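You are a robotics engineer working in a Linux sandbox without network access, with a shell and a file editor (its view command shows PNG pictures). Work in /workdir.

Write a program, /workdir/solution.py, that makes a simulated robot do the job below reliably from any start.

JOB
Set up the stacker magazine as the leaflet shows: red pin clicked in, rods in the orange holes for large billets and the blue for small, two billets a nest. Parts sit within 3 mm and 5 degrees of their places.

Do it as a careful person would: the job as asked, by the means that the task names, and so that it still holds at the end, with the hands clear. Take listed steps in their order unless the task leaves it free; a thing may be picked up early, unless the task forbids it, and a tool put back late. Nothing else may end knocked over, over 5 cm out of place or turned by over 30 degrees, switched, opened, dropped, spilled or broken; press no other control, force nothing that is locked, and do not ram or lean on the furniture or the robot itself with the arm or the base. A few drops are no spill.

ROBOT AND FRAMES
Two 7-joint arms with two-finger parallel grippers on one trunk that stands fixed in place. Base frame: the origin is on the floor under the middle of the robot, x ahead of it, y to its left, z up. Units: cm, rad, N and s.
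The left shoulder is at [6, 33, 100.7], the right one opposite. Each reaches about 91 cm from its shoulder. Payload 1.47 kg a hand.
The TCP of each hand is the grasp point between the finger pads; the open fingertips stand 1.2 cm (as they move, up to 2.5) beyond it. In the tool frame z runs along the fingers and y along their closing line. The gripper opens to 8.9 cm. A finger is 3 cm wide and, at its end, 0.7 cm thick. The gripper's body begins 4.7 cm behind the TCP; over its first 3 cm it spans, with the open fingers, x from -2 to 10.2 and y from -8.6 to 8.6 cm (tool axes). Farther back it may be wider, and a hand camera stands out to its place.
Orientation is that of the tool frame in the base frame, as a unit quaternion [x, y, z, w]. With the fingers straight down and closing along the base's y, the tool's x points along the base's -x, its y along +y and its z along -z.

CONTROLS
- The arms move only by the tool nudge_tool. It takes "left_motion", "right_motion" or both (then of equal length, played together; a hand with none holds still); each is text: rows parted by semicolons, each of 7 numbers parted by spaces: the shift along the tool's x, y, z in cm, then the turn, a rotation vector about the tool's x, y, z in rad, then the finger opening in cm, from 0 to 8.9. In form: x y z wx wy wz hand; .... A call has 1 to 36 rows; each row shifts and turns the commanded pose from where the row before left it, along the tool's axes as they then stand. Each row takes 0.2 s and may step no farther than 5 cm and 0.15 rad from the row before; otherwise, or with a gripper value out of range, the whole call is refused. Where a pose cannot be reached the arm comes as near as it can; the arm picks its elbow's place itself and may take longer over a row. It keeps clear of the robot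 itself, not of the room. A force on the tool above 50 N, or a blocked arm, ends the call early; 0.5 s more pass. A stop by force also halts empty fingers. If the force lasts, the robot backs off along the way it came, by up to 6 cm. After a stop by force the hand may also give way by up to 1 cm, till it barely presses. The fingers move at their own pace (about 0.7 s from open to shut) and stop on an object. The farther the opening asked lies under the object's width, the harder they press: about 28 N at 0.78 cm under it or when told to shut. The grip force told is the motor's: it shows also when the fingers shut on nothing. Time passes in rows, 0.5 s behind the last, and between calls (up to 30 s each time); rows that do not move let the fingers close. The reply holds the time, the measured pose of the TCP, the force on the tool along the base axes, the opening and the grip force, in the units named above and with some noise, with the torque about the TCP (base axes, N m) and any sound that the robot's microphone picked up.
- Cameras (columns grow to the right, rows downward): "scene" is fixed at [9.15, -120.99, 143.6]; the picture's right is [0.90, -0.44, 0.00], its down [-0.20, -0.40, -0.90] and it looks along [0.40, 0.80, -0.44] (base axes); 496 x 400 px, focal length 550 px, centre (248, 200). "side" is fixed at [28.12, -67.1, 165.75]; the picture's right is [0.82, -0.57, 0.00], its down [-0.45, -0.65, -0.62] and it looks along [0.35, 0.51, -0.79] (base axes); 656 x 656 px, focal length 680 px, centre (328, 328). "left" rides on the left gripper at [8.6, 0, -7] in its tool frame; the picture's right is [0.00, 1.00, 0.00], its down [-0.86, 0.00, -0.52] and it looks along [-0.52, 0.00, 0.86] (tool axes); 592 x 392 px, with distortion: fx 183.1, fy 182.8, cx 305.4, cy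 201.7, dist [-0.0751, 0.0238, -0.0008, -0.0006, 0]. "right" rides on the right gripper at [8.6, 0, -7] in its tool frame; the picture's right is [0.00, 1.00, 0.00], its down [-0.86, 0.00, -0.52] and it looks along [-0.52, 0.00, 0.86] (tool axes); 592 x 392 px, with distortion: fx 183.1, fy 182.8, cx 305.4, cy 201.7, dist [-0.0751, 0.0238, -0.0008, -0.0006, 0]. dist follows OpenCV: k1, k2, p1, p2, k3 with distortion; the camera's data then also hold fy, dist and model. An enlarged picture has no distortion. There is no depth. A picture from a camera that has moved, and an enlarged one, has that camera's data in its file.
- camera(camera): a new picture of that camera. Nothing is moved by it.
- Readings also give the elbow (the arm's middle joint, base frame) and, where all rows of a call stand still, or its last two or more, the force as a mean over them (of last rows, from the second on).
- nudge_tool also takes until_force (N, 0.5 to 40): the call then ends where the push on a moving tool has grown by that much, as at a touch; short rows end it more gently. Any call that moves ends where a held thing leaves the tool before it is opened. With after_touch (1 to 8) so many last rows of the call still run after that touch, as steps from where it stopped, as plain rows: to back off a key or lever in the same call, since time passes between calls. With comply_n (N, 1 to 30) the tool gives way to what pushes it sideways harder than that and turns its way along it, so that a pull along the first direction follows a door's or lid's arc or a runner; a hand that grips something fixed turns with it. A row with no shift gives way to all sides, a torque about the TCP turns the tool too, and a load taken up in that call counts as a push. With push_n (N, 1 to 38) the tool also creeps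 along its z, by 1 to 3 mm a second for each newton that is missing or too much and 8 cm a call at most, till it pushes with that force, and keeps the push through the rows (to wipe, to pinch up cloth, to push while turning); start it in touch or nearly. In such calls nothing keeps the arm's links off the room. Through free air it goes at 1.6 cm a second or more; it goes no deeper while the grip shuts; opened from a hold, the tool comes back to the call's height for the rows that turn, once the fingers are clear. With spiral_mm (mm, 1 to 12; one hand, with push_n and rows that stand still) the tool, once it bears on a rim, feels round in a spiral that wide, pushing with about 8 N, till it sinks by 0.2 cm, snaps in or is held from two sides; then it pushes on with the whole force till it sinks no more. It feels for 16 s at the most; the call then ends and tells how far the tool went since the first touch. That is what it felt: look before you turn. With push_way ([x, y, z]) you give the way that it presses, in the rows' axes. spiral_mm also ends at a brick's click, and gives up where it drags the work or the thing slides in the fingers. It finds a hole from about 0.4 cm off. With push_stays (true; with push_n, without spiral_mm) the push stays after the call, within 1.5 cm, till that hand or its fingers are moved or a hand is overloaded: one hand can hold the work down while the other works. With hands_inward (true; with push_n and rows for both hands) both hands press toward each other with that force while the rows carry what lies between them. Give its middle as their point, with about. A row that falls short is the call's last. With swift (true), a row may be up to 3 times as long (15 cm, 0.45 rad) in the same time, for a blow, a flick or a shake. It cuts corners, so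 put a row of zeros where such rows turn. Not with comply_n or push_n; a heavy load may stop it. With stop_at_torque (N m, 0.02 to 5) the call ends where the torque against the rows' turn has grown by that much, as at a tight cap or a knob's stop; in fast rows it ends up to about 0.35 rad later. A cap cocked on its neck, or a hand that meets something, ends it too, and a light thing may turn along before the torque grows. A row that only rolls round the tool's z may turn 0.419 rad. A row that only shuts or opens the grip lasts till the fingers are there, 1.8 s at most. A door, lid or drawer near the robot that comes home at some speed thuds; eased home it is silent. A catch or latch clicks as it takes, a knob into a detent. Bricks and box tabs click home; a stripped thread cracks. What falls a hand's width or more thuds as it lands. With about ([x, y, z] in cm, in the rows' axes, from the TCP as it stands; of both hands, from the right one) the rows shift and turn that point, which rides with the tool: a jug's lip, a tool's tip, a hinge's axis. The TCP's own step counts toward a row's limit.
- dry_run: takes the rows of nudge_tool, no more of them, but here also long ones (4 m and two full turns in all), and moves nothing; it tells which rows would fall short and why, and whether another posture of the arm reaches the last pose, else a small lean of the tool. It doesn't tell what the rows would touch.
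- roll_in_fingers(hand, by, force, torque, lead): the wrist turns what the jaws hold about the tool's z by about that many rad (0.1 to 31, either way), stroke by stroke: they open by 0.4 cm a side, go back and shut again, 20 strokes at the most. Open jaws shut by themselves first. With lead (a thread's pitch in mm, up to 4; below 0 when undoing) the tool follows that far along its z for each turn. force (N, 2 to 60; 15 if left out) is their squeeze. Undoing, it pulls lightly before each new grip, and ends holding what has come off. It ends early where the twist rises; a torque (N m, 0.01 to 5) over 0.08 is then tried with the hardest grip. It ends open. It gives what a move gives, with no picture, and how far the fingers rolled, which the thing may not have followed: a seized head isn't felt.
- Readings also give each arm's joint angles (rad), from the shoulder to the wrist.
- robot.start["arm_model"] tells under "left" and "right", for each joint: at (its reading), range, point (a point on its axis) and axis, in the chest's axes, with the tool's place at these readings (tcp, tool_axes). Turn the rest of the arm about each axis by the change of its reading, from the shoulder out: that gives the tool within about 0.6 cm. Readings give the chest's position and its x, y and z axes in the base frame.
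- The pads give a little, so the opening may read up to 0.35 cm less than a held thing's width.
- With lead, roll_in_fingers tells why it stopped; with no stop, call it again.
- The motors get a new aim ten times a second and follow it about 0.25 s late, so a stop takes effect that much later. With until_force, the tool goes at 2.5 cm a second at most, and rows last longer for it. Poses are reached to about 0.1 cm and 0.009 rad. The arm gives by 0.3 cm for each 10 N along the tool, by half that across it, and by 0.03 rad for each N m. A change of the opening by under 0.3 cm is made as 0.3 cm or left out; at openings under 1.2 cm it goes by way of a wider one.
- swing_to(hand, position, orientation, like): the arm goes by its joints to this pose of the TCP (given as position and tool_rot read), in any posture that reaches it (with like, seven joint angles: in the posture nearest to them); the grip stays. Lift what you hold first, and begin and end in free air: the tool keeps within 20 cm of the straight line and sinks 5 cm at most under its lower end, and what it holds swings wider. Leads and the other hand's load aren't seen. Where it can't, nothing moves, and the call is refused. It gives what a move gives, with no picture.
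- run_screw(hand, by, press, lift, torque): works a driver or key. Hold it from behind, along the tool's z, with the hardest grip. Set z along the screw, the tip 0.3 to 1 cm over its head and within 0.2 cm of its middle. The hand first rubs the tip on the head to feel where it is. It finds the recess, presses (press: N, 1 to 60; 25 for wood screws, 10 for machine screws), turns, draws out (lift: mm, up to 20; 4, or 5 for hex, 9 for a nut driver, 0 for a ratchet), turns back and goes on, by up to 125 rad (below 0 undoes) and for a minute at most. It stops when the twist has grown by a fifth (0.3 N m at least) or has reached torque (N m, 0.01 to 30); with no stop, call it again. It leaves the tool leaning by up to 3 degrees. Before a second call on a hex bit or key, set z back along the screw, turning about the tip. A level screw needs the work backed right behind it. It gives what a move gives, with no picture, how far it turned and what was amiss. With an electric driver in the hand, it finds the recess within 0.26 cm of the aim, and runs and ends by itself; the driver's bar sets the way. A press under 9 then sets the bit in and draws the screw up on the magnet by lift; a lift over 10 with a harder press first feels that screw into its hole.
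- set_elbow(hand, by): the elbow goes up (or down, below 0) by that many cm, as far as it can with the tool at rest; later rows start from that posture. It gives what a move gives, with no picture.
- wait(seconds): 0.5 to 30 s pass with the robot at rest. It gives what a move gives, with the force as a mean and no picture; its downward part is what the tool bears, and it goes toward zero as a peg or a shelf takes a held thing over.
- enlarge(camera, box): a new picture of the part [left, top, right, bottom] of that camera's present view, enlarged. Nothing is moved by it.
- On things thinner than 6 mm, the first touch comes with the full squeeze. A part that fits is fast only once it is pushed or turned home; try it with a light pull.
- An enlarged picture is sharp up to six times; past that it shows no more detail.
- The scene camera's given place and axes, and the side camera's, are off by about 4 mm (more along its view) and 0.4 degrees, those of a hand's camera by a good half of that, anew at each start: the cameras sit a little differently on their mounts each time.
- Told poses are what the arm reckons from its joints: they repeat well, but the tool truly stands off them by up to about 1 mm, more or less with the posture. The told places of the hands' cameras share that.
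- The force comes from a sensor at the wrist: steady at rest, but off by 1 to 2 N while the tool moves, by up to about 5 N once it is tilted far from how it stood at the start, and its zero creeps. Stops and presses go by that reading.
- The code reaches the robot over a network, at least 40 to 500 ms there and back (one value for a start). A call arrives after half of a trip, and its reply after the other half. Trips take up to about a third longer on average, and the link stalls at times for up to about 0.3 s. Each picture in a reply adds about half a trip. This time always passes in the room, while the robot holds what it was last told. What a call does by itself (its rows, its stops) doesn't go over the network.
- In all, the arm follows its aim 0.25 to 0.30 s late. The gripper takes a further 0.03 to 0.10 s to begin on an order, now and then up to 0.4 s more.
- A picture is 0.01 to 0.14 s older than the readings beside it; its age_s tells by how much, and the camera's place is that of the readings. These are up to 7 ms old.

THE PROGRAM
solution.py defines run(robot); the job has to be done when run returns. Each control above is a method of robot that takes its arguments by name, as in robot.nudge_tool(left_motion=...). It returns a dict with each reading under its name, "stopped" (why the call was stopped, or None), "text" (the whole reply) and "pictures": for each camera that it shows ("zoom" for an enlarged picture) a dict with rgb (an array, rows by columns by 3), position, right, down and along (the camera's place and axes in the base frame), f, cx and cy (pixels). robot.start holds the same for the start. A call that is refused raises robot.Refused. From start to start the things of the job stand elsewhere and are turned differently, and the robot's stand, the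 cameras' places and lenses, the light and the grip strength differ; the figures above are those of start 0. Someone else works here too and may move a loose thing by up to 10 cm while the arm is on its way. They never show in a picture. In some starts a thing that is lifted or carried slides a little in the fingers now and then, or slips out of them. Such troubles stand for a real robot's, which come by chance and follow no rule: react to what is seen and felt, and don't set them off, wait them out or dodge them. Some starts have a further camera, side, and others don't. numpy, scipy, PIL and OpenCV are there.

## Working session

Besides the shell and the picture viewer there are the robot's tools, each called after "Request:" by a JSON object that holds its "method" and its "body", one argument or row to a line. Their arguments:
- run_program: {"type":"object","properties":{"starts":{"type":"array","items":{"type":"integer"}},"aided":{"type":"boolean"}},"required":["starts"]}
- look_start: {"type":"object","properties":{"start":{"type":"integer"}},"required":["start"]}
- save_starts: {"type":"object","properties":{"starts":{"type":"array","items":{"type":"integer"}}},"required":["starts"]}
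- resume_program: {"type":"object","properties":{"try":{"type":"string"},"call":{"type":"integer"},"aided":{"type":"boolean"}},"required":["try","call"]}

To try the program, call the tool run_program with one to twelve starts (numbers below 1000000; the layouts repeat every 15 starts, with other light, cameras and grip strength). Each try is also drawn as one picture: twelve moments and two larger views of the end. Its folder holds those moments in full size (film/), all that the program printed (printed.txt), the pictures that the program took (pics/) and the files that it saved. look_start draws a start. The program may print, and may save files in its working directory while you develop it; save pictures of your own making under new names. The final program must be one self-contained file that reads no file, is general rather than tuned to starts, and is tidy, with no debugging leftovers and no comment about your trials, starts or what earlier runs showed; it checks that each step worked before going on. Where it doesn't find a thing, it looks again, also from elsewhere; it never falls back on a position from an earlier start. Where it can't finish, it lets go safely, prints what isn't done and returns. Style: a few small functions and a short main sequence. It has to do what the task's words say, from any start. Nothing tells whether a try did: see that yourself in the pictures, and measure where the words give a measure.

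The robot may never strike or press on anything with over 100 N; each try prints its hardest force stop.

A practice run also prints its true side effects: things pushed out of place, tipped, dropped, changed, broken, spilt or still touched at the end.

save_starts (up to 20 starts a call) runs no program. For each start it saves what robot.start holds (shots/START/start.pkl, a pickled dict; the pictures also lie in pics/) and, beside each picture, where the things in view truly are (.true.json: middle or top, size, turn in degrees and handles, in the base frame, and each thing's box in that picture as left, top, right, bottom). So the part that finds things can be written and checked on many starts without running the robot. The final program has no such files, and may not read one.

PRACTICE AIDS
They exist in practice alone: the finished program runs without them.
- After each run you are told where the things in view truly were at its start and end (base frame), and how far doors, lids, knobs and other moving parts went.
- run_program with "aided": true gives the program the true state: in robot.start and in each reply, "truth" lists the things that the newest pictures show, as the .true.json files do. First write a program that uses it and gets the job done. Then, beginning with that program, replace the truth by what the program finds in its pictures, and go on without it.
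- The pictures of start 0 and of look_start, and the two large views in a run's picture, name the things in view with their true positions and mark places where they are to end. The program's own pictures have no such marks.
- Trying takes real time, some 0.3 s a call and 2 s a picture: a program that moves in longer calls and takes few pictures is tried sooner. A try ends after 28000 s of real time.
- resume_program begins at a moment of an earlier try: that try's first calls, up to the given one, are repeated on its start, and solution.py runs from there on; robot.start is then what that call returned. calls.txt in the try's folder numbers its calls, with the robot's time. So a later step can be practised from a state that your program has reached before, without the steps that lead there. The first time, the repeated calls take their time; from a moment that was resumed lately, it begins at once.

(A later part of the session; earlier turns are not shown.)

Request:
{"method": "run_program", "body": {
  "starts": [20,21,22,23,24,25,26,27,28,29],
  "aided": true
}}

```text
start 20: the program ran to its end; ended at 72 s after 39 calls; force stops 0; side effects: none; picture: runs/006_start20/film.png
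truly, at the start (base frame, cm): guide rod middle [63.1, 33.6, 78.9], turned -90.0 degrees; guide rod middle [63.1, 29.0, 78.9], turned -90.0 degrees; guide rod middle [63.1, 24.4, 78.9], turned -90.0 degrees; guide rod middle [67.7, 33.6, 78.9], turned -90.0 degrees; guide rod middle [67.7, 29.0, 78.9], turned -90.0 degrees; guide rod middle [67.7, 24.4, 78.9], turned -90.0 degrees; guide rod middle [72.3, 33.6, 78.9], turned -90.0 degrees; guide rod middle [72.3, 29.0, 78.9], turned -90.0 degrees; guide rod middle [72.3, 24.4, 78.9], turned -90.0 degrees; guide rod middle [76.9, 33.6, 78.9], turned -90.0 degrees; guide rod middle [76.9, 29.0, 78.9], turned -90.0 degrees; guide rod middle [76.9, 24.4, 78.9], turned -90.0 degrees; large billet middle [69.2, -43.9, 76.0], turned -52.0 degrees; small billet middle [58.2, -37.0, 76.0], turned -14.0 degrees; large billet middle [58.7, -18.6, 76.0], turned -57.0 degrees; large billet middle [84.1, -29.2, 76.0], turned -123.0 degrees
truly, at the end (base frame, cm): guide rod middle [63.1, 33.6, 78.9], turned -90.0 degrees; guide rod middle [63.1, 29.0, 78.9], turned -90.0 degrees; guide rod middle [63.1, 24.4, 78.9], turned -90.0 degrees; guide rod middle [67.7, 33.6, 78.9], turned -90.0 degrees; guide rod middle [67.7, 29.0, 78.9], turned -90.0 degrees; guide rod middle [67.7, 24.4, 78.9], turned -90.0 degrees; guide rod middle [72.3, 33.6, 78.9], turned -90.0 degrees; guide rod middle [72.3, 29.0, 78.9], turned -90.0 degrees; guide rod middle [72.3, 24.4, 78.9], turned -90.0 degrees; guide rod middle [76.9, 33.6, 78.9], turned -90.0 degrees; guide rod middle [76.9, 29.0, 78.9], turned -90.0 degrees; guide rod middle [76.9, 24.4, 78.9], turned -90.0 degrees; large billet middle [69.2, -43.9, 76.0], turned -52.0 degrees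; small billet middle [58.2, -37.0, 76.0], turned -14.0 degrees; large billet middle [58.7, -18.6, 76.0], turned -57.0 degrees; large billet middle [84.1, -29.2, 76.0], turned -123.0 degrees

start 21: the program ran to its end; ended at 75 s after 39 calls; force stops 0; side effects: none; picture: runs/006_start21/film.png
truly, at the start (base frame, cm): guide rod middle [63.1, 33.6, 78.9], turned -90.0 degrees; guide rod middle [63.1, 29.0, 78.9], turned -90.0 degrees; guide rod middle [63.1, 24.4, 78.9], turned -90.0 degrees; guide rod middle [67.7, 33.6, 78.9], turned -90.0 degrees; guide rod middle [67.7, 29.0, 78.9], turned -90.0 degrees; guide rod middle [67.7, 24.4, 78.9], turned -90.0 degrees; guide rod middle [72.3, 33.6, 78.9], turned -90.0 degrees; guide rod middle [72.3, 29.0, 78.9], turned -90.0 degrees; guide rod middle [72.3, 24.4, 78.9], turned -90.0 degrees; guide rod middle [76.9, 33.6, 78.9], turned -90.0 degrees; guide rod middle [76.9, 29.0, 78.9], turned -90.0 degrees; guide rod middle [76.9, 24.4, 78.9], turned -90.0 degrees; large billet middle [58.0, -39.0, 76.0], turned -158.0 degrees; small billet middle [70.0, -52.6, 76.0], turned 138.0 degrees; large billet middle [77.0, -39.4, 76.0], turned 51.0 degrees; large billet middle [58.1, -54.2, 76.0], turned 42.0 degrees
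truly, at the end (base frame, cm): guide rod middle [63.1, 33.6, 78.9], turned -90.0 degrees; guide rod middle [63.1, 29.0, 78.9], turned -90.0 degrees; guide rod middle [63.1, 24.4, 78.9], turned -90.0 degrees; guide rod middle [67.7, 33.6, 78.9], turned -90.0 degrees; guide rod middle [67.7, 29.0, 78.9], turned -90.0 degrees; guide rod middle [67.7, 24.4, 78.9], turned -90.0 degrees; guide rod middle [72.3, 33.6, 78.9], turned -90.0 degrees; guide rod middle [72.3, 29.0, 78.9], turned -90.0 degrees; guide rod middle [72.3, 24.4, 78.9], turned -90.0 degrees; guide rod middle [76.9, 33.6, 78.9], turned -90.0 degrees; guide rod middle [76.9, 29.0, 78.9], turned -90.0 degrees; guide rod middle [76.9, 24.4, 78.9], turned -90.0 degrees; large billet middle [58.0, -39.0, 76.0], turned -158.0 degrees; small billet middle [70.0, -52.6, 76.0], turned 138.0 degrees; large billet middle [77.0, -39.4, 76.0], turned 51.0 degrees; large billet middle [58.1, -54.2, 76.0], turned 42.0 degrees

start 22: the program ran to its end; ended at 70 s after 36 calls; force stops 0; side effects: none; picture: runs/006_start22/film.png
truly, at the start (base frame, cm): guide rod middle [63.1, 48.6, 78.9], turned -90.0 degrees; guide rod middle [63.1, 44.0, 78.9], turned -90.0 degrees; guide rod middle [63.1, 39.4, 78.9], turned -90.0 degrees; guide rod middle [67.7, 48.6, 78.9], turned -90.0 degrees; guide rod middle [67.7, 44.0, 78.9], turned -90.0 degrees; guide rod middle [67.7, 39.4, 78.9], turned -90.0 degrees; guide rod middle [72.3, 48.6, 78.9], turned -90.0 degrees; guide rod middle [72.3, 44.0, 78.9], turned -90.0 degrees; guide rod middle [72.3, 39.4, 78.9], turned -90.0 degrees; guide rod middle [76.9, 48.6, 78.9], turned -90.0 degrees; guide rod middle [76.9, 44.0, 78.9], turned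 -90.0 degrees; guide rod middle [76.9, 39.4, 78.9], turned -90.0 degrees; large billet middle [79.2, -39.2, 76.0], turned 87.0 degrees; small billet middle [63.2, -22.8, 76.0], turned 29.0 degrees; large billet middle [68.0, -13.9, 76.0], turned -47.0 degrees; large billet middle [54.9, 12.4, 76.0], turned -15.0 degrees
truly, at the end (base frame, cm): guide rod middle [63.1, 48.6, 78.9], turned -90.0 degrees; guide rod middle [63.1, 44.0, 78.9], turned -90.0 degrees; guide rod middle [63.1, 39.4, 78.9], turned -90.0 degrees; guide rod middle [67.7, 48.6, 78.9], turned -90.0 degrees; guide rod middle [67.7, 44.0, 78.9], turned -90.0 degrees; guide rod middle [67.7, 39.4, 78.9], turned -90.0 degrees; guide rod middle [72.3, 48.6, 78.9], turned -90.0 degrees; guide rod middle [72.3, 44.0, 78.9], turned -90.0 degrees; guide rod middle [72.3, 39.4, 78.9], turned -90.0 degrees; guide rod middle [76.9, 48.6, 78.9], turned -90.0 degrees; guide rod middle [76.9, 44.0, 78.9], turned -90.0 degrees; guide rod middle [76.9, 39.4, 78.9], turned -90.0 degrees; large billet middle [79.2, -39.2, 76.0], turned 87.0 degrees; small billet middle [63.2, -22.8, 76.0], turned 29.0 degrees; large billet middle [68.0, -13.9, 76.0], turned -47.0 degrees; large billet middle [54.9, 12.4, 76.0], turned -15.0 degrees

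start 23: the program crashed; ended at 48 s after 32 calls; force stops 0; side effects: none; picture: runs/006_start23/film.png
truly, at the start (base frame, cm): guide rod middle [63.1, 18.6, 78.9], turned -90.0 degrees; guide rod middle [63.1, 14.0, 78.9], turned -90.0 degrees; guide rod middle [63.1, 9.4, 78.9], turned -90.0 degrees; guide rod middle [67.7, 18.6, 78.9], turned -90.0 degrees; guide rod middle [67.7, 14.0, 78.9], turned -90.0 degrees; guide rod middle [67.7, 9.4, 78.9], turned -90.0 degrees; guide rod middle [72.3, 18.6, 78.9], turned -90.0 degrees; guide rod middle [72.3, 14.0, 78.9], turned -90.0 degrees; guide rod middle [72.3, 9.4, 78.9], turned -90.0 degrees; guide rod middle [76.9, 18.6, 78.9], turned -90.0 degrees; guide rod middle [76.9, 14.0, 78.9], turned -90.0 degrees; guide rod middle [76.9, 9.4, 78.9], turned -90.0 degrees; large billet middle [75.1, -53.4, 76.0], turned 14.0 degrees; small billet middle [65.8, -61.5, 76.0], turned -157.0 degrees; large billet middle [91.2, -44.9, 76.0], turned -176.0 degrees; large billet middle [61.2, -49.5, 76.0], turned 27.0 degrees
truly, at the end (base frame, cm): guide rod middle [63.1, 18.6, 78.9], turned -90.0 degrees; guide rod middle [63.1, 14.0, 78.9], turned -90.0 degrees; guide rod middle [63.1, 9.4, 78.9], turned -90.0 degrees; guide rod middle [67.7, 18.6, 78.9], turned -90.0 degrees; guide rod middle [67.7, 14.0, 78.9], turned -90.0 degrees; guide rod middle [67.7, 9.4, 78.9], turned -90.0 degrees; guide rod middle [72.3, 18.6, 78.9], turned -90.0 degrees; guide rod middle [72.3, 14.0, 78.9], turned -90.0 degrees; guide rod middle [72.3, 9.4, 78.9], turned -90.0 degrees; guide rod middle [76.9, 18.6, 78.9], turned -90.0 degrees; guide rod middle [76.9, 14.0, 78.9], turned -90.0 degrees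; guide rod middle [76.9, 9.4, 78.9], turned -90.0 degrees; large billet middle [75.1, -53.4, 76.0], turned 14.0 degrees; small billet middle [65.8, -61.5, 76.0], turned -157.0 degrees; large billet middle [91.2, -44.9, 76.0], turned -176.0 degrees; large billet middle [61.2, -49.5, 76.0], turned 27.0 degrees
Traceback (most recent call last):
  File "solution.py", line 99, in run
    L.go(p, yaw*D + az/2, tilt*D, still=2); L.show('view'); L.zoom(f'L{k}', B); k += 1
    ~~~~^^^^^^^^^^^^^^^^^^^^^^^^^^^^^^^^^^
  File "solution.py", line 44, in go
    r = s.send(rows[i:i + 36], **kw)
  File "solution.py", line 38, in send
    return s.read(s.robot.nudge_tool(**{s.side + '_motion': text}, **kw))
                  ~~~~~~~~~~~~~~~~~~^^^^^^^^^^^^^^^^^^^^^^^^^^^^^^^^^^^^
Refused: row 1 steps farther than a row can; nothing moved

start 24: the program ran to its end; ended at 66 s after 39 calls; force stops 0; side effects: none; picture: runs/006_start24/film.png
truly, at the start (base frame, cm): guide rod middle [63.1, 28.6, 78.9], turned -90.0 degrees; guide rod middle [63.1, 24.0, 78.9], turned -90.0 degrees; guide rod middle [63.1, 19.4, 78.9], turned -90.0 degrees; guide rod middle [67.7, 28.6, 78.9], turned -90.0 degrees; guide rod middle [67.7, 24.0, 78.9], turned -90.0 degrees; guide rod middle [67.7, 19.4, 78.9], turned -90.0 degrees; guide rod middle [72.3, 28.6, 78.9], turned -90.0 degrees; guide rod middle [72.3, 24.0, 78.9], turned -90.0 degrees; guide rod middle [72.3, 19.4, 78.9], turned -90.0 degrees; guide rod middle [76.9, 28.6, 78.9], turned -90.0 degrees; guide rod middle [76.9, 24.0, 78.9], turned -90.0 degrees; guide rod middle [76.9, 19.4, 78.9], turned -90.0 degrees; large billet middle [75.9, -41.3, 76.0], turned 119.0 degrees; small billet middle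 [77.7, -59.9, 76.0], turned 115.0 degrees; large billet middle [55.6, -35.3, 76.0], turned 175.0 degrees; large billet middle [85.3, -40.3, 76.0], turned 75.0 degrees
truly, at the end (base frame, cm): guide rod middle [63.1, 28.6, 78.9], turned -90.0 degrees; guide rod middle [63.1, 24.0, 78.9], turned -90.0 degrees; guide rod middle [63.1, 19.4, 78.9], turned -90.0 degrees; guide rod middle [67.7, 28.6, 78.9], turned -90.0 degrees; guide rod middle [67.7, 24.0, 78.9], turned -90.0 degrees; guide rod middle [67.7, 19.4, 78.9], turned -90.0 degrees; guide rod middle [72.3, 28.6, 78.9], turned -90.0 degrees; guide rod middle [72.3, 24.0, 78.9], turned -90.0 degrees; guide rod middle [72.3, 19.4, 78.9], turned -90.0 degrees; guide rod middle [76.9, 28.6, 78.9], turned -90.0 degrees; guide rod middle [76.9, 24.0, 78.9], turned -90.0 degrees; guide rod middle [76.9, 19.4, 78.9], turned -90.0 degrees; large billet middle [75.9, -41.3, 76.0], turned 119.0 degrees; small billet middle [77.7, -59.9, 76.0], turned 115.0 degrees; large billet middle [55.6, -35.3, 76.0], turned 175.0 degrees; large billet middle [85.3, -40.3, 76.0], turned 75.0 degrees

start 25: the program ran to its end; ended at 59 s after 39 calls; force stops 0; side effects: none; picture: runs/006_start25/film.png
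truly, at the start (base frame, cm): guide rod middle [63.1, 28.6, 78.9], turned -90.0 degrees; guide rod middle [63.1, 24.0, 78.9], turned -90.0 degrees; guide rod middle [63.1, 19.4, 78.9], turned -90.0 degrees; guide rod middle [67.7, 28.6, 78.9], turned -90.0 degrees; guide rod middle [67.7, 24.0, 78.9], turned -90.0 degrees; guide rod middle [67.7, 19.4, 78.9], turned -90.0 degrees; guide rod middle [72.3, 28.6, 78.9], turned -90.0 degrees; guide rod middle [72.3, 24.0, 78.9], turned -90.0 degrees; guide rod middle [72.3, 19.4, 78.9], turned -90.0 degrees; guide rod middle [76.9, 28.6, 78.9], turned -90.0 degrees; guide rod middle [76.9, 24.0, 78.9], turned -90.0 degrees; guide rod middle [76.9, 19.4, 78.9], turned -90.0 degrees; large billet middle [56.6, -20.0, 76.0], turned -178.0 degrees; small billet middle [76.1, -52.7, 76.0], turned 62.0 degrees; large billet middle [83.9, -41.2, 76.0], turned 2.0 degrees; large billet middle [61.9, -56.4, 76.0], turned 105.0 degrees
truly, at the end (base frame, cm): guide rod middle [63.1, 28.6, 78.9], turned -90.0 degrees; guide rod middle [63.1, 24.0, 78.9], turned -90.0 degrees; guide rod middle [63.1, 19.4, 78.9], turned -90.0 degrees; guide rod middle [67.7, 28.6, 78.9], turned -90.0 degrees; guide rod middle [67.7, 24.0, 78.9], turned -90.0 degrees; guide rod middle [67.7, 19.4, 78.9], turned -90.0 degrees; guide rod middle [72.3, 28.6, 78.9], turned -90.0 degrees; guide rod middle [72.3, 24.0, 78.9], turned -90.0 degrees; guide rod middle [72.3, 19.4, 78.9], turned -90.0 degrees; guide rod middle [76.9, 28.6, 78.9], turned -90.0 degrees; guide rod middle [76.9, 24.0, 78.9], turned -90.0 degrees; guide rod middle [76.9, 19.4, 78.9], turned -90.0 degrees; large billet middle [56.6, -20.0, 76.0], turned -178.0 degrees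; small billet middle [76.1, -52.7, 76.0], turned 62.0 degrees; large billet middle [83.9, -41.2, 76.0], turned 2.0 degrees; large billet middle [61.9, -56.4, 76.0], turned 105.0 degrees

start 26: the program ran to its end; ended at 66 s after 39 calls; force stops 0; side effects: none; picture: runs/006_start26/film.png
truly, at the start (base frame, cm): guide rod middle [63.1, 28.6, 78.9], turned -90.0 degrees; guide rod middle [63.1, 24.0, 78.9], turned -90.0 degrees; guide rod middle [63.1, 19.4, 78.9], turned -90.0 degrees; guide rod middle [67.7, 28.6, 78.9], turned -90.0 degrees; guide rod middle [67.7, 24.0, 78.9], turned -90.0 degrees; guide rod middle [67.7, 19.4, 78.9], turned -90.0 degrees; guide rod middle [72.3, 28.6, 78.9], turned -90.0 degrees; guide rod middle [72.3, 24.0, 78.9], turned -90.0 degrees; guide rod middle [72.3, 19.4, 78.9], turned -90.0 degrees; guide rod middle [76.9, 28.6, 78.9], turned -90.0 degrees; guide rod middle [76.9, 24.0, 78.9], turned -90.0 degrees; guide rod middle [76.9, 19.4, 78.9], turned -90.0 degrees; large billet middle [72.1, -35.2, 76.0], turned 87.0 degrees; small billet middle [58.6, -44.5, 76.0], turned 9.0 degrees; large billet middle [61.2, -52.8, 76.0], turned 70.0 degrees; large billet middle [84.6, -54.4, 76.0], turned -79.0 degrees
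truly, at the end (base frame, cm): guide rod middle [63.1, 28.6, 78.9], turned -90.0 degrees; guide rod middle [63.1, 24.0, 78.9], turned -90.0 degrees; guide rod middle [63.1, 19.4, 78.9], turned -90.0 degrees; guide rod middle [67.7, 28.6, 78.9], turned -90.0 degrees; guide rod middle [67.7, 24.0, 78.9], turned -90.0 degrees; guide rod middle [67.7, 19.4, 78.9], turned -90.0 degrees; guide rod middle [72.3, 28.6, 78.9], turned -90.0 degrees; guide rod middle [72.3, 24.0, 78.9], turned -90.0 degrees; guide rod middle [72.3, 19.4, 78.9], turned -90.0 degrees; guide rod middle [76.9, 28.6, 78.9], turned -90.0 degrees; guide rod middle [76.9, 24.0, 78.9], turned -90.0 degrees; guide rod middle [76.9, 19.4, 78.9], turned -90.0 degrees; large billet middle [72.1, -35.2, 76.0], turned 87.0 degrees; small billet middle [58.6, -44.5, 76.0], turned 9.0 degrees; large billet middle [61.2, -52.8, 76.0], turned 70.0 degrees; large billet middle [84.6, -54.4, 76.0], turned -79.0 degrees

start 27: the program ran to its end; ended at 60 s after 39 calls; force stops 0; side effects: none; picture: runs/006_start27/film.png
truly, at the start (base frame, cm): guide rod middle [63.1, 38.6, 78.9], turned -90.0 degrees; guide rod middle [63.1, 34.0, 78.9], turned -90.0 degrees; guide rod middle [63.1, 29.4, 78.9], turned -90.0 degrees; guide rod middle [67.7, 38.6, 78.9], turned -90.0 degrees; guide rod middle [67.7, 34.0, 78.9], turned -90.0 degrees; guide rod middle [67.7, 29.4, 78.9], turned -90.0 degrees; guide rod middle [72.3, 38.6, 78.9], turned -90.0 degrees; guide rod middle [72.3, 34.0, 78.9], turned -90.0 degrees; guide rod middle [72.3, 29.4, 78.9], turned -90.0 degrees; guide rod middle [76.9, 38.6, 78.9], turned -90.0 degrees; guide rod middle [76.9, 34.0, 78.9], turned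 -90.0 degrees; guide rod middle [76.9, 29.4, 78.9], turned -90.0 degrees; large billet middle [74.4, -36.5, 76.0], turned -109.0 degrees; small billet middle [88.6, -27.0, 76.0], turned -49.0 degrees; large billet middle [86.2, -3.5, 76.0], turned 138.0 degrees; large billet middle [49.5, -30.3, 76.0], turned 94.0 degrees
truly, at the end (base frame, cm): guide rod middle [63.1, 38.6, 78.9], turned -90.0 degrees; guide rod middle [63.1, 34.0, 78.9], turned -90.0 degrees; guide rod middle [63.1, 29.4, 78.9], turned -90.0 degrees; guide rod middle [67.7, 38.6, 78.9], turned -90.0 degrees; guide rod middle [67.7, 34.0, 78.9], turned -90.0 degrees; guide rod middle [67.7, 29.4, 78.9], turned -90.0 degrees; guide rod middle [72.3, 38.6, 78.9], turned -90.0 degrees; guide rod middle [72.3, 34.0, 78.9], turned -90.0 degrees; guide rod middle [72.3, 29.4, 78.9], turned -90.0 degrees; guide rod middle [76.9, 38.6, 78.9], turned -90.0 degrees; guide rod middle [76.9, 34.0, 78.9], turned -90.0 degrees; guide rod middle [76.9, 29.4, 78.9], turned -90.0 degrees; large billet middle [74.4, -36.5, 76.0], turned -109.0 degrees; small billet middle [88.6, -27.0, 76.0], turned -49.0 degrees; large billet middle [86.2, -3.5, 76.0], turned 138.0 degrees; large billet middle [49.5, -30.3, 76.0], turned 94.0 degrees

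start 28: the program ran to its end; ended at 77 s after 39 calls; force stops 0; side effects: none; picture: runs/006_start28/film.png
truly, at the start (base frame, cm): guide rod middle [63.1, 23.6, 78.9], turned -90.0 degrees; guide rod middle [63.1, 19.0, 78.9], turned -90.0 degrees; guide rod middle [63.1, 14.4, 78.9], turned -90.0 degrees; guide rod middle [67.7, 23.6, 78.9], turned -90.0 degrees; guide rod middle [67.7, 19.0, 78.9], turned -90.0 degrees; guide rod middle [67.7, 14.4, 78.9], turned -90.0 degrees; guide rod middle [72.3, 23.6, 78.9], turned -90.0 degrees; guide rod middle [72.3, 19.0, 78.9], turned -90.0 degrees; guide rod middle [72.3, 14.4, 78.9], turned -90.0 degrees; guide rod middle [76.9, 23.6, 78.9], turned -90.0 degrees; guide rod middle [76.9, 19.0, 78.9], turned -90.0 degrees; guide rod middle [76.9, 14.4, 78.9], turned -90.0 degrees; large billet middle [84.3, -42.8, 76.0], turned -78.0 degrees; small billet middle [56.2, -21.8, 76.0], turned 51.0 degrees; large billet middle [56.2, -40.1, 76.0], turned 173.0 degrees; large billet middle [71.7, -42.8, 76.0], turned 121.0 degrees
truly, at the end (base frame, cm): guide rod middle [63.1, 23.6, 78.9], turned -90.0 degrees; guide rod middle [63.1, 19.0, 78.9], turned -90.0 degrees; guide rod middle [63.1, 14.4, 78.9], turned -90.0 degrees; guide rod middle [67.7, 23.6, 78.9], turned -90.0 degrees; guide rod middle [67.7, 19.0, 78.9], turned -90.0 degrees; guide rod middle [67.7, 14.4, 78.9], turned -90.0 degrees; guide rod middle [72.3, 23.6, 78.9], turned -90.0 degrees; guide rod middle [72.3, 19.0, 78.9], turned -90.0 degrees; guide rod middle [72.3, 14.4, 78.9], turned -90.0 degrees; guide rod middle [76.9, 23.6, 78.9], turned -90.0 degrees; guide rod middle [76.9, 19.0, 78.9], turned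 -90.0 degrees; guide rod middle [76.9, 14.4, 78.9], turned -90.0 degrees; large billet middle [84.3, -42.8, 76.0], turned -78.0 degrees; small billet middle [56.2, -21.8, 76.0], turned 51.0 degrees; large billet middle [56.2, -40.1, 76.0], turned 173.0 degrees; large billet middle [71.7, -42.8, 76.0], turned 121.0 degrees

start 29: the program ran to its end; ended at 71 s after 39 calls; force stops 0; side effects: none; picture: runs/006_start29/film.png
truly, at the start (base frame, cm): guide rod middle [63.1, 33.6, 78.9], turned -90.0 degrees; guide rod middle [63.1, 29.0, 78.9], turned -90.0 degrees; guide rod middle [63.1, 24.4, 78.9], turned -90.0 degrees; guide rod middle [67.7, 33.6, 78.9], turned -90.0 degrees; guide rod middle [67.7, 29.0, 78.9], turned -90.0 degrees; guide rod middle [67.7, 24.4, 78.9], turned -90.0 degrees; guide rod middle [72.3, 33.6, 78.9], turned -90.0 degrees; guide rod middle [72.3, 29.0, 78.9], turned -90.0 degrees; guide rod middle [72.3, 24.4, 78.9], turned -90.0 degrees; guide rod middle [76.9, 33.6, 78.9], turned -90.0 degrees; guide rod middle [76.9, 29.0, 78.9], turned -90.0 degrees; guide rod middle [76.9, 24.4, 78.9], turned -90.0 degrees; large billet middle [61.4, -28.6, 76.0], turned 88.0 degrees; small billet middle [53.0, -35.5, 76.0], turned 5.0 degrees; large billet middle [67.5, -38.2, 76.0], turned -89.0 degrees; large billet middle [71.3, -47.5, 76.0], turned 111.0 degrees
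truly, at the end (base frame, cm): guide rod middle [63.1, 33.6, 78.9], turned -90.0 degrees; guide rod middle [63.1, 29.0, 78.9], turned -90.0 degrees; guide rod middle [63.1, 24.4, 78.9], turned -90.0 degrees; guide rod middle [67.7, 33.6, 78.9], turned -90.0 degrees; guide rod middle [67.7, 29.0, 78.9], turned -90.0 degrees; guide rod middle [67.7, 24.4, 78.9], turned -90.0 degrees; guide rod middle [72.3, 33.6, 78.9], turned -90.0 degrees; guide rod middle [72.3, 29.0, 78.9], turned -90.0 degrees; guide rod middle [72.3, 24.4, 78.9], turned -90.0 degrees; guide rod middle [76.9, 33.6, 78.9], turned -90.0 degrees; guide rod middle [76.9, 29.0, 78.9], turned -90.0 degrees; guide rod middle [76.9, 24.4, 78.9], turned -90.0 degrees; large billet middle [61.4, -28.6, 76.0], turned 88.0 degrees; small billet middle [53.0, -35.5, 76.0], turned 5.0 degrees; large billet middle [67.5, -38.2, 76.0], turned -89.0 degrees; large billet middle [71.3, -47.5, 76.0], turned 111.0 degrees
```

```bash
cd /workdir; ls; cat dev/base.py; ls runs; ls runs/005_start15; cat solution.py | tail -80
```

```text
dev
pics
runs
shots
solution.py
start0
tmp
import math, pickle, time
import numpy as np, cv2
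from scipy.spatial.transform import Rotation as Rot
np.set_printoptions(precision=3, suppress=True, linewidth=170)
D = math.pi / 180
def say(*a): print(*a, file=open('log.txt', 'a'))
def frame(yaw, tilt):
    c, s, a, b = math.cos(yaw), math.sin(yaw), math.cos(tilt), math.sin(tilt)
    return np.array([[c * a, s, c * b], [s * a, -c, s * b], [b, 0, -a]])

class Arm:
    def __init__(s, robot, side):
        s.robot, s.side = robot, side
        s.read(robot.start)
        s.open = 8.9
        y = s.R[:, 1]; s.yaw = math.atan2(y[0], -y[1]); s.tilt = math.atan2(s.R[2,0], -s.R[2,2])
        if abs(s.yaw) > 2.8: s.yaw = math.copysign(math.pi, s.q[6] * (1 if side == 'left' else -1))
    def read(s, r):
        s.r = r
        if s.side + '_position' in r:
            s.p = np.array(r[s.side + '_position'], float)
            s.R = Rot.from_quat(r[s.side + '_tool_rot']).as_matrix()
            s.q = np.array(r[s.side + '_joint angles']); s.F = np.array(r[s.side + '_contact_force'])
            s.w = r[s.side + '_width']
        return r
    def show(s, tag=''):
        y = s.R[:, 1]
        say(tag, s.side, 't', s.r['t'], s.p, 'yaw %.2f tilt %.2f roll %.2f' % (math.atan2(y[0], -y[1]) / D, math.atan2(s.R[2,0], -s.R[2,2]) / D, y[2] / D), 'q', s.q.round(2), 'el', s.r[s.side+'_elbow'], 'F', s.F, 'w', s.w, s.r[s.side+'_grip_force'], s.r['stopped'], [l for l in s.r['text'].split('\n') if not l.startswith(('left_', 'right_', 'chest', 't:', 'left joints', 'right joints'))])
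    def rows(s, p, yaw, tilt, step=4.0, turn=0.12):
        n = max(1, math.ceil(np.linalg.norm(p - s.p) / step), math.ceil(math.hypot(yaw - s.yaw, tilt - s.tilt) / turn))
        out = []; R = s.R
        for i in range(1, n + 1):
            Ri = frame(s.yaw + (yaw - s.yaw) * i / n, s.tilt + (tilt - s.tilt) * i / n)
            out.append([*(R.T @ (p - s.p) / n), *Rot.from_matrix(R.T @ Ri).as_rotvec(), s.open]); R = Ri
        return out
    def send(s, rows, **kw):
        text = '; '.join(' '.join(f'{v:.5f}' for v in r) for r in rows)
        return s.read(s.robot.nudge_tool(**{s.side + '_motion': text}, **kw))
    def go(s, p, yaw=None, tilt=None, w=None, step=4.0, still=0, **kw):
        if w is not None: s.open = w
        yaw = s.yaw if yaw is None else yaw; tilt = s.tilt if tilt is None else tilt
        rows = s.rows(np.array(p, float), yaw, tilt, step) + [[0] * 6 + [s.open]] * still
        for i in range(0, len(rows), 36):
            r = s.send(rows[i:i + 36], **kw)
        s.yaw, s.tilt = yaw, tilt
        return r
    def grip(s, w):
        s.open = w
        return s.send([[0] * 6 + [w]])
    def zoom(s, name, box):
        pic = s.robot.enlarge(camera=s.side, box=box)['pictures']['zoom']
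        keep(name, pic); return pic

def keep(name, pic):
    pickle.dump(pic, open(name + '.pkl', 'wb'))
    cv2.imwrite(name + '.png', pic['rgb'][..., ::-1])
def proj(pic, P):
    d = np.asarray(P, float) - pic['position']
    x, y, z = d @ pic['right'], d @ pic['down'], d @ pic['along']
    x, y = x / z, y / z
    if 'dist' in pic:
        k1, k2, p1, p2, k3 = pic['dist']; r2 = x * x + y * y
        g = 1 + k1 * r2 + k2 * r2 * r2
        x, y = x * g + 2 * p1 * x * y + p2 * (r2 + 2 * x * x), y * g + p1 * (r2 + 2 * y * y) + 2 * p2 * x * y
    return np.stack([pic['cx'] + pic['f'] * x, pic['cy'] + pic.get('fy', pic['f']) * y], -1)
def ray(pic, uv):
    uv=np.asarray(uv,float)
    x=(uv[...,0]-pic['cx'])/pic['f']; y=(uv[...,1]-pic['cy'])/pic.get('fy',pic['f'])
    return x[...,None]*pic['right']+y[...,None]*pic['down']+pic['along']
def onz(pic,uv,z):
    d=ray(pic,uv); return pic['position']+d*((z-pic['position'][2])/d[...,2])[...,None]
002_start0
003_start0
004_start0
005_start15
005_start16
005_start17
005_start18
005_start19
005_start20
005_start21
005_start22
006_start20
006_start21
006_start22
006_start23
006_start24
006_start25
006_start26
006_start27
006_start28
006_start29
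B0.pkl
B0.png
B1.pkl
B1.png
B2.pkl
B2.png
B3.pkl
B3.png
FL.pkl
FL.png
FR.pkl
FR.png
K0.pkl
K0.png
K1.pkl
K1.png
K2.pkl
K2.png
L0.pkl
L0.png
L1.pkl
L1.png
L2.pkl
L2.png
R0.pkl
R0.png
R1.pkl
R1.png
R2.pkl
R2.png
SL.pkl
SL.png
SR.pkl
SR.png
calls.txt
film
film.png
pics
printed.txt
solution.py
truth.json
            s.q = np.array(r[s.side + '_joint angles']); s.F = np.array(r[s.side + '_contact_force'])
            s.w = r[s.side + '_width']
        return r
    def show(s, tag=''):
        y = s.R[:, 1]
        say(tag, s.side, 't', s.r['t'], s.p, 'yaw %.2f tilt %.2f roll %.2f' % (math.atan2(y[0], -y[1]) / D, math.atan2(s.R[2,0], -s.R[2,2]) / D, y[2] / D), 'q', s.q.round(2), 'el', s.r[s.side+'_elbow'], 'F', s.F, 'w', s.w, s.r[s.side+'_grip_force'], s.r['stopped'], [l for l in s.r['text'].split('\n') if not l.startswith(('left_', 'right_', 'chest', 't:', 'left joints', 'right joints'))])
    def rows(s, p, yaw, tilt, step=4.0, turn=0.12):
        n = max(1, math.ceil(np.linalg.norm(p - s.p) / step), math.ceil(math.hypot(yaw - s.yaw, tilt - s.tilt) / turn))
        out = []; R = s.R
        for i in range(1, n + 1):
            Ri = frame(s.yaw + (yaw - s.yaw) * i / n, s.tilt + (tilt - s.tilt) * i / n)
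            out.append([*(R.T @ (p - s.p) / n), *Rot.from_matrix(R.T @ Ri).as_rotvec(), s.open]); R = Ri
        return out
    def send(s, rows, **kw):
        text = '; '.join(' '.join(f'{v:.5f}' for v in r) for r in rows)
        return s.read(s.robot.nudge_tool(**{s.side + '_motion': text}, **kw))
    def go(s, p, yaw=None, tilt=None, w=None, step=4.0, still=0, **kw):
        if w is not None: s.open = w
        yaw = s.yaw if yaw is None else yaw; tilt = s.tilt if tilt is None else tilt
        rows = s.rows(np.array(p, float), yaw, tilt, step) + [[0] * 6 + [s.open]] * still
        for i in range(0, len(rows), 36):
            r = s.send(rows[i:i + 36], **kw)
        s.yaw, s.tilt = yaw, tilt
        return r
    def grip(s, w):
        s.open = w
        return s.send([[0] * 6 + [w]])
    def zoom(s, name, box):
        pic = s.robot.enlarge(camera=s.side, box=box)['pictures']['zoom']
        keep(name, pic); return pic

def keep(name, pic):
    pickle.dump(pic, open(name + '.pkl', 'wb'))
    cv2.imwrite(name + '.png', pic['rgb'][..., ::-1])
def proj(pic, P):
    d = np.asarray(P, float) - pic['position']
    x, y, z = d @ pic['right'], d @ pic['down'], d @ pic['along']
    x, y = x / z, y / z
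    if 'dist' in pic:
        k1, k2, p1, p2, k3 = pic['dist']; r2 = x * x + y * y
        g = 1 + k1 * r2 + k2 * r2 * r2
        x, y = x * g + 2 * p1 * x * y + p2 * (r2 + 2 * x * x), y * g + p1 * (r2 + 2 * y * y) + 2 * p2 * x * y
    return np.stack([pic['cx'] + pic['f'] * x, pic['cy'] + pic.get('fy', pic['f']) * y], -1)
def ray(pic, uv):
    uv=np.asarray(uv,float)
    x=(uv[...,0]-pic['cx'])/pic['f']; y=(uv[...,1]-pic['cy'])/pic.get('fy',pic['f'])
    return x[...,None]*pic['right']+y[...,None]*pic['down']+pic['along']
def onz(pic,uv,z):
    d=ray(pic,uv); return pic['position']+d*((z-pic['position'][2])/d[...,2])[...,None]
import json
def run(robot):
    L, R = Arm(robot, 'left'), Arm(robot, 'right')
    T = robot.start['truth']
    ry = np.mean([t['centre'][1] for t in T if t['name'] == 'guide rod']); py = ry - 32.5
    json.dump(T, open('truth.json', 'w'))
    W = [130, 85, 480, 317]; B = [155, 100, 455, 300]
    R.go([40, -33, 106], 20*D, 10*D); L.go([40, 30, 106], -20*D, 10*D)
    R.go([62, -32, 108], 0, 30*D, still=2); R.zoom('SR', W); keep('FR', robot.camera(camera='right')['pictures']['right'])
    k = 0
    az = math.atan2(py + 33, 66)
    for dy, z, yaw, tilt in [(0, 92, 0, 30), (0, 90, 70, 20), (0, 90, -20, 50)]:
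        Rm = frame(yaw*D + az/2, tilt*D); along = Rm @ [-0.518, 0, 0.855]
        p = np.array([71, py, 77.2]) - along * 24 - Rm @ [8.6, 0, -7]
        R.go(p, yaw*D + az/2, tilt*D, still=2); R.show('view'); R.zoom(f'R{k}', B); k += 1
    k = 0
    for t in T:
        if 'billet' in t['name'] and t['centre'][1] < 0:
            c = np.array(t['centre']); a = math.atan2(c[1] + 33, c[0] - 6)
            tilt = 30*D if np.hypot(c[0]-6, c[1]+33) < 80 else 45*D
            R.go([*R.p[:2], 93]); R.go([c[0]-1, c[1], 88], a, tilt, still=2); R.show('billet'); R.zoom(f'B{k}', B); k += 1
    R.go([40, -33, 106], 20*D, 10*D)
    L.go([62, 22, 108], 0, 30*D, still=2); L.zoom('SL', W); keep('FL', robot.camera(camera='left')['pictures']['left'])
    az = math.atan2(py - 33, 66); k = 0
    for dy, z, yaw, tilt in [(0, 92, 0, 30), (0, 90, -70, 20), (0, 90, 20, 50)]:
        Rm = frame(yaw*D + az/2, tilt*D); along = Rm @ [-0.518, 0, 0.855]
        p = np.array([71, py + 5, 77.2]) - along * 24 - Rm @ [8.6, 0, -7]
        L.go(p, yaw*D + az/2, tilt*D, still=2); L.show('view'); L.zoom(f'L{k}', B); k += 1
    L.go([66, ry, 97], 0, 30*D, still=2); L.show('rack'); L.zoom('K0', B)
    L.go([62, ry+12, 97], 0, 30*D, still=2); L.show('rack'); L.zoom('K1', B)
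    L.go([54, ry-16, 97], 0, 30*D, still=2); L.show('rack'); L.zoom('K2', B)
```

```bash
cd /workdir; cat > dev/sheet.py <<'E'
import sys, cv2, numpy as np, glob
def sheet(files, out, cols=3, scale=1.0):
    ims=[]
    for f in files:
        im=cv2.imread(f) if isinstance(f,str) else f
        if im is None: continue
        if isinstance(f,str):
            im=im.copy(); cv2.putText(im, '/'.join(f.split('/')[-2:])[-22:], (4,14), 0, .5, (255,255,0),1)
        ims.append(cv2.resize(im,None,fx=scale,fy=scale,interpolation=cv2.INTER_AREA))
    h=max(i.shape[0] for i in ims); w=max(i.shape[1] for i in ims)
    rows=-(-len(ims)//cols); S=np.zeros((rows*h,cols*w,3),np.uint8)
    for k,i in enumerate(ims): S[k//cols*h:k//cols*h+i.shape[0], k%cols*w:k%cols*w+i.shape[1]]=i
    cv2.imwrite(out,S)
if __name__=='__main__':
    sheet(sys.argv[4:], sys.argv[1], int(sys.argv[2]), float(sys.argv[3]))
E
mkdir -p data; for s in 15 16 17 18 19; do ln -sfn ../runs/005_start$s data/$s; done; for s in 20 21 22 23 24 25 26 27 28 29; do ln -sfn ../runs/006_start$s data/$s; done
python dev/sheet.py tmp/a.png 3 1 data/1[5-7]/SR.png data/1[5-7]/SL.png data/1[89]/SR.png data/20/SR.png data/1[89]/SL.png data/20/SL.png; python - <<'E'
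import json
for s in range(15,30):
    T=json.load(open(f'/workdir/data/{s}/truth.json'))
    print(s,[ (t['name'][:7],[round(v,1) for v in t['centre'][:2]]) for t in T if 'billet' in t['name']], round(sum(t['centre'][1] for t in T if t['name']=='guide rod')/12,1), set(t['name'] for t in T))
E
```

```text
15 [('large b', [67.5, -35.6]), ('small b', [64.2, -55.1]), ('large b', [84.5, -39.7]), ('large b', [54.8, -40.1])] 24.0 {'large billet', 'guide rod', 'small billet'}
16 [('large b', [83.4, -45.8]), ('small b', [72.1, -52.2]), ('large b', [55.2, -19.1]), ('large b', [69.0, -42.0])] 24.0 {'large billet', 'guide rod', 'small billet'}
17 [('large b', [55.2, -16.5]), ('small b', [81.3, -24.0]), ('large b', [83.8, -10.9]), ('large b', [69.1, -46.4])] 29.0 {'large billet', 'guide rod', 'small billet'}
18 [('large b', [54.8, -42.2]), ('small b', [83.9, -43.2]), ('large b', [55.9, -25.5]), ('large b', [68.6, -56.2])] 24.0 {'large billet', 'guide rod', 'small billet'}
19 [('large b', [66.4, -34.3]), ('small b', [78.3, -42.3]), ('large b', [55.7, -25.0]), ('large b', [60.0, -42.1])] 24.0 {'large billet', 'guide rod', 'small billet'}
20 [('large b', [69.2, -43.9]), ('small b', [58.2, -37.0]), ('large b', [58.7, -18.6]), ('large b', [84.1, -29.2])] 29.0 {'large billet', 'guide rod', 'small billet'}
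21 [('large b', [58.0, -39.0]), ('small b', [70.0, -52.6]), ('large b', [77.0, -39.4]), ('large b', [58.1, -54.2])] 29.0 {'large billet', 'guide rod', 'small billet'}
22 [('large b', [79.2, -39.2]), ('small b', [63.2, -22.8]), ('large b', [68.0, -13.9]), ('large b', [54.9, 12.4])] 44.0 {'large billet', 'guide rod', 'small billet'}
23 [('large b', [75.1, -53.4]), ('small b', [65.8, -61.5]), ('large b', [91.2, -44.9]), ('large b', [61.2, -49.5])] 14.0 {'large billet', 'guide rod', 'small billet'}
24 [('large b', [75.9, -41.3]), ('small b', [77.7, -59.9]), ('large b', [55.6, -35.3]), ('large b', [85.3, -40.3])] 24.0 {'large billet', 'guide rod', 'small billet'}
25 [('large b', [56.6, -20.0]), ('small b', [76.1, -52.7]), ('large b', [83.9, -41.2]), ('large b', [61.9, -56.4])] 24.0 {'large billet', 'guide rod', 'small billet'}
26 [('large b', [72.1, -35.2]), ('small b', [58.6, -44.5]), ('large b', [61.2, -52.8]), ('large b', [84.6, -54.4])] 24.0 {'large billet', 'guide rod', 'small billet'}
27 [('large b', [74.4, -36.5]), ('small b', [88.6, -27.0]), ('large b', [86.2, -3.5]), ('large b', [49.5, -30.3])] 34.0 {'large billet', 'guide rod', 'small billet'}
28 [('large b', [84.3, -42.8]), ('small b', [56.2, -21.8]), ('large b', [56.2, -40.1]), ('large b', [71.7, -42.8])] 19.0 {'large billet', 'guide rod', 'small billet'}
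29 [('large b', [61.4, -28.6]), ('small b', [53.0, -35.5]), ('large b', [67.5, -38.2]), ('large b', [71.3, -47.5])] 29.0 {'large billet', 'guide rod', 'small billet'}
```

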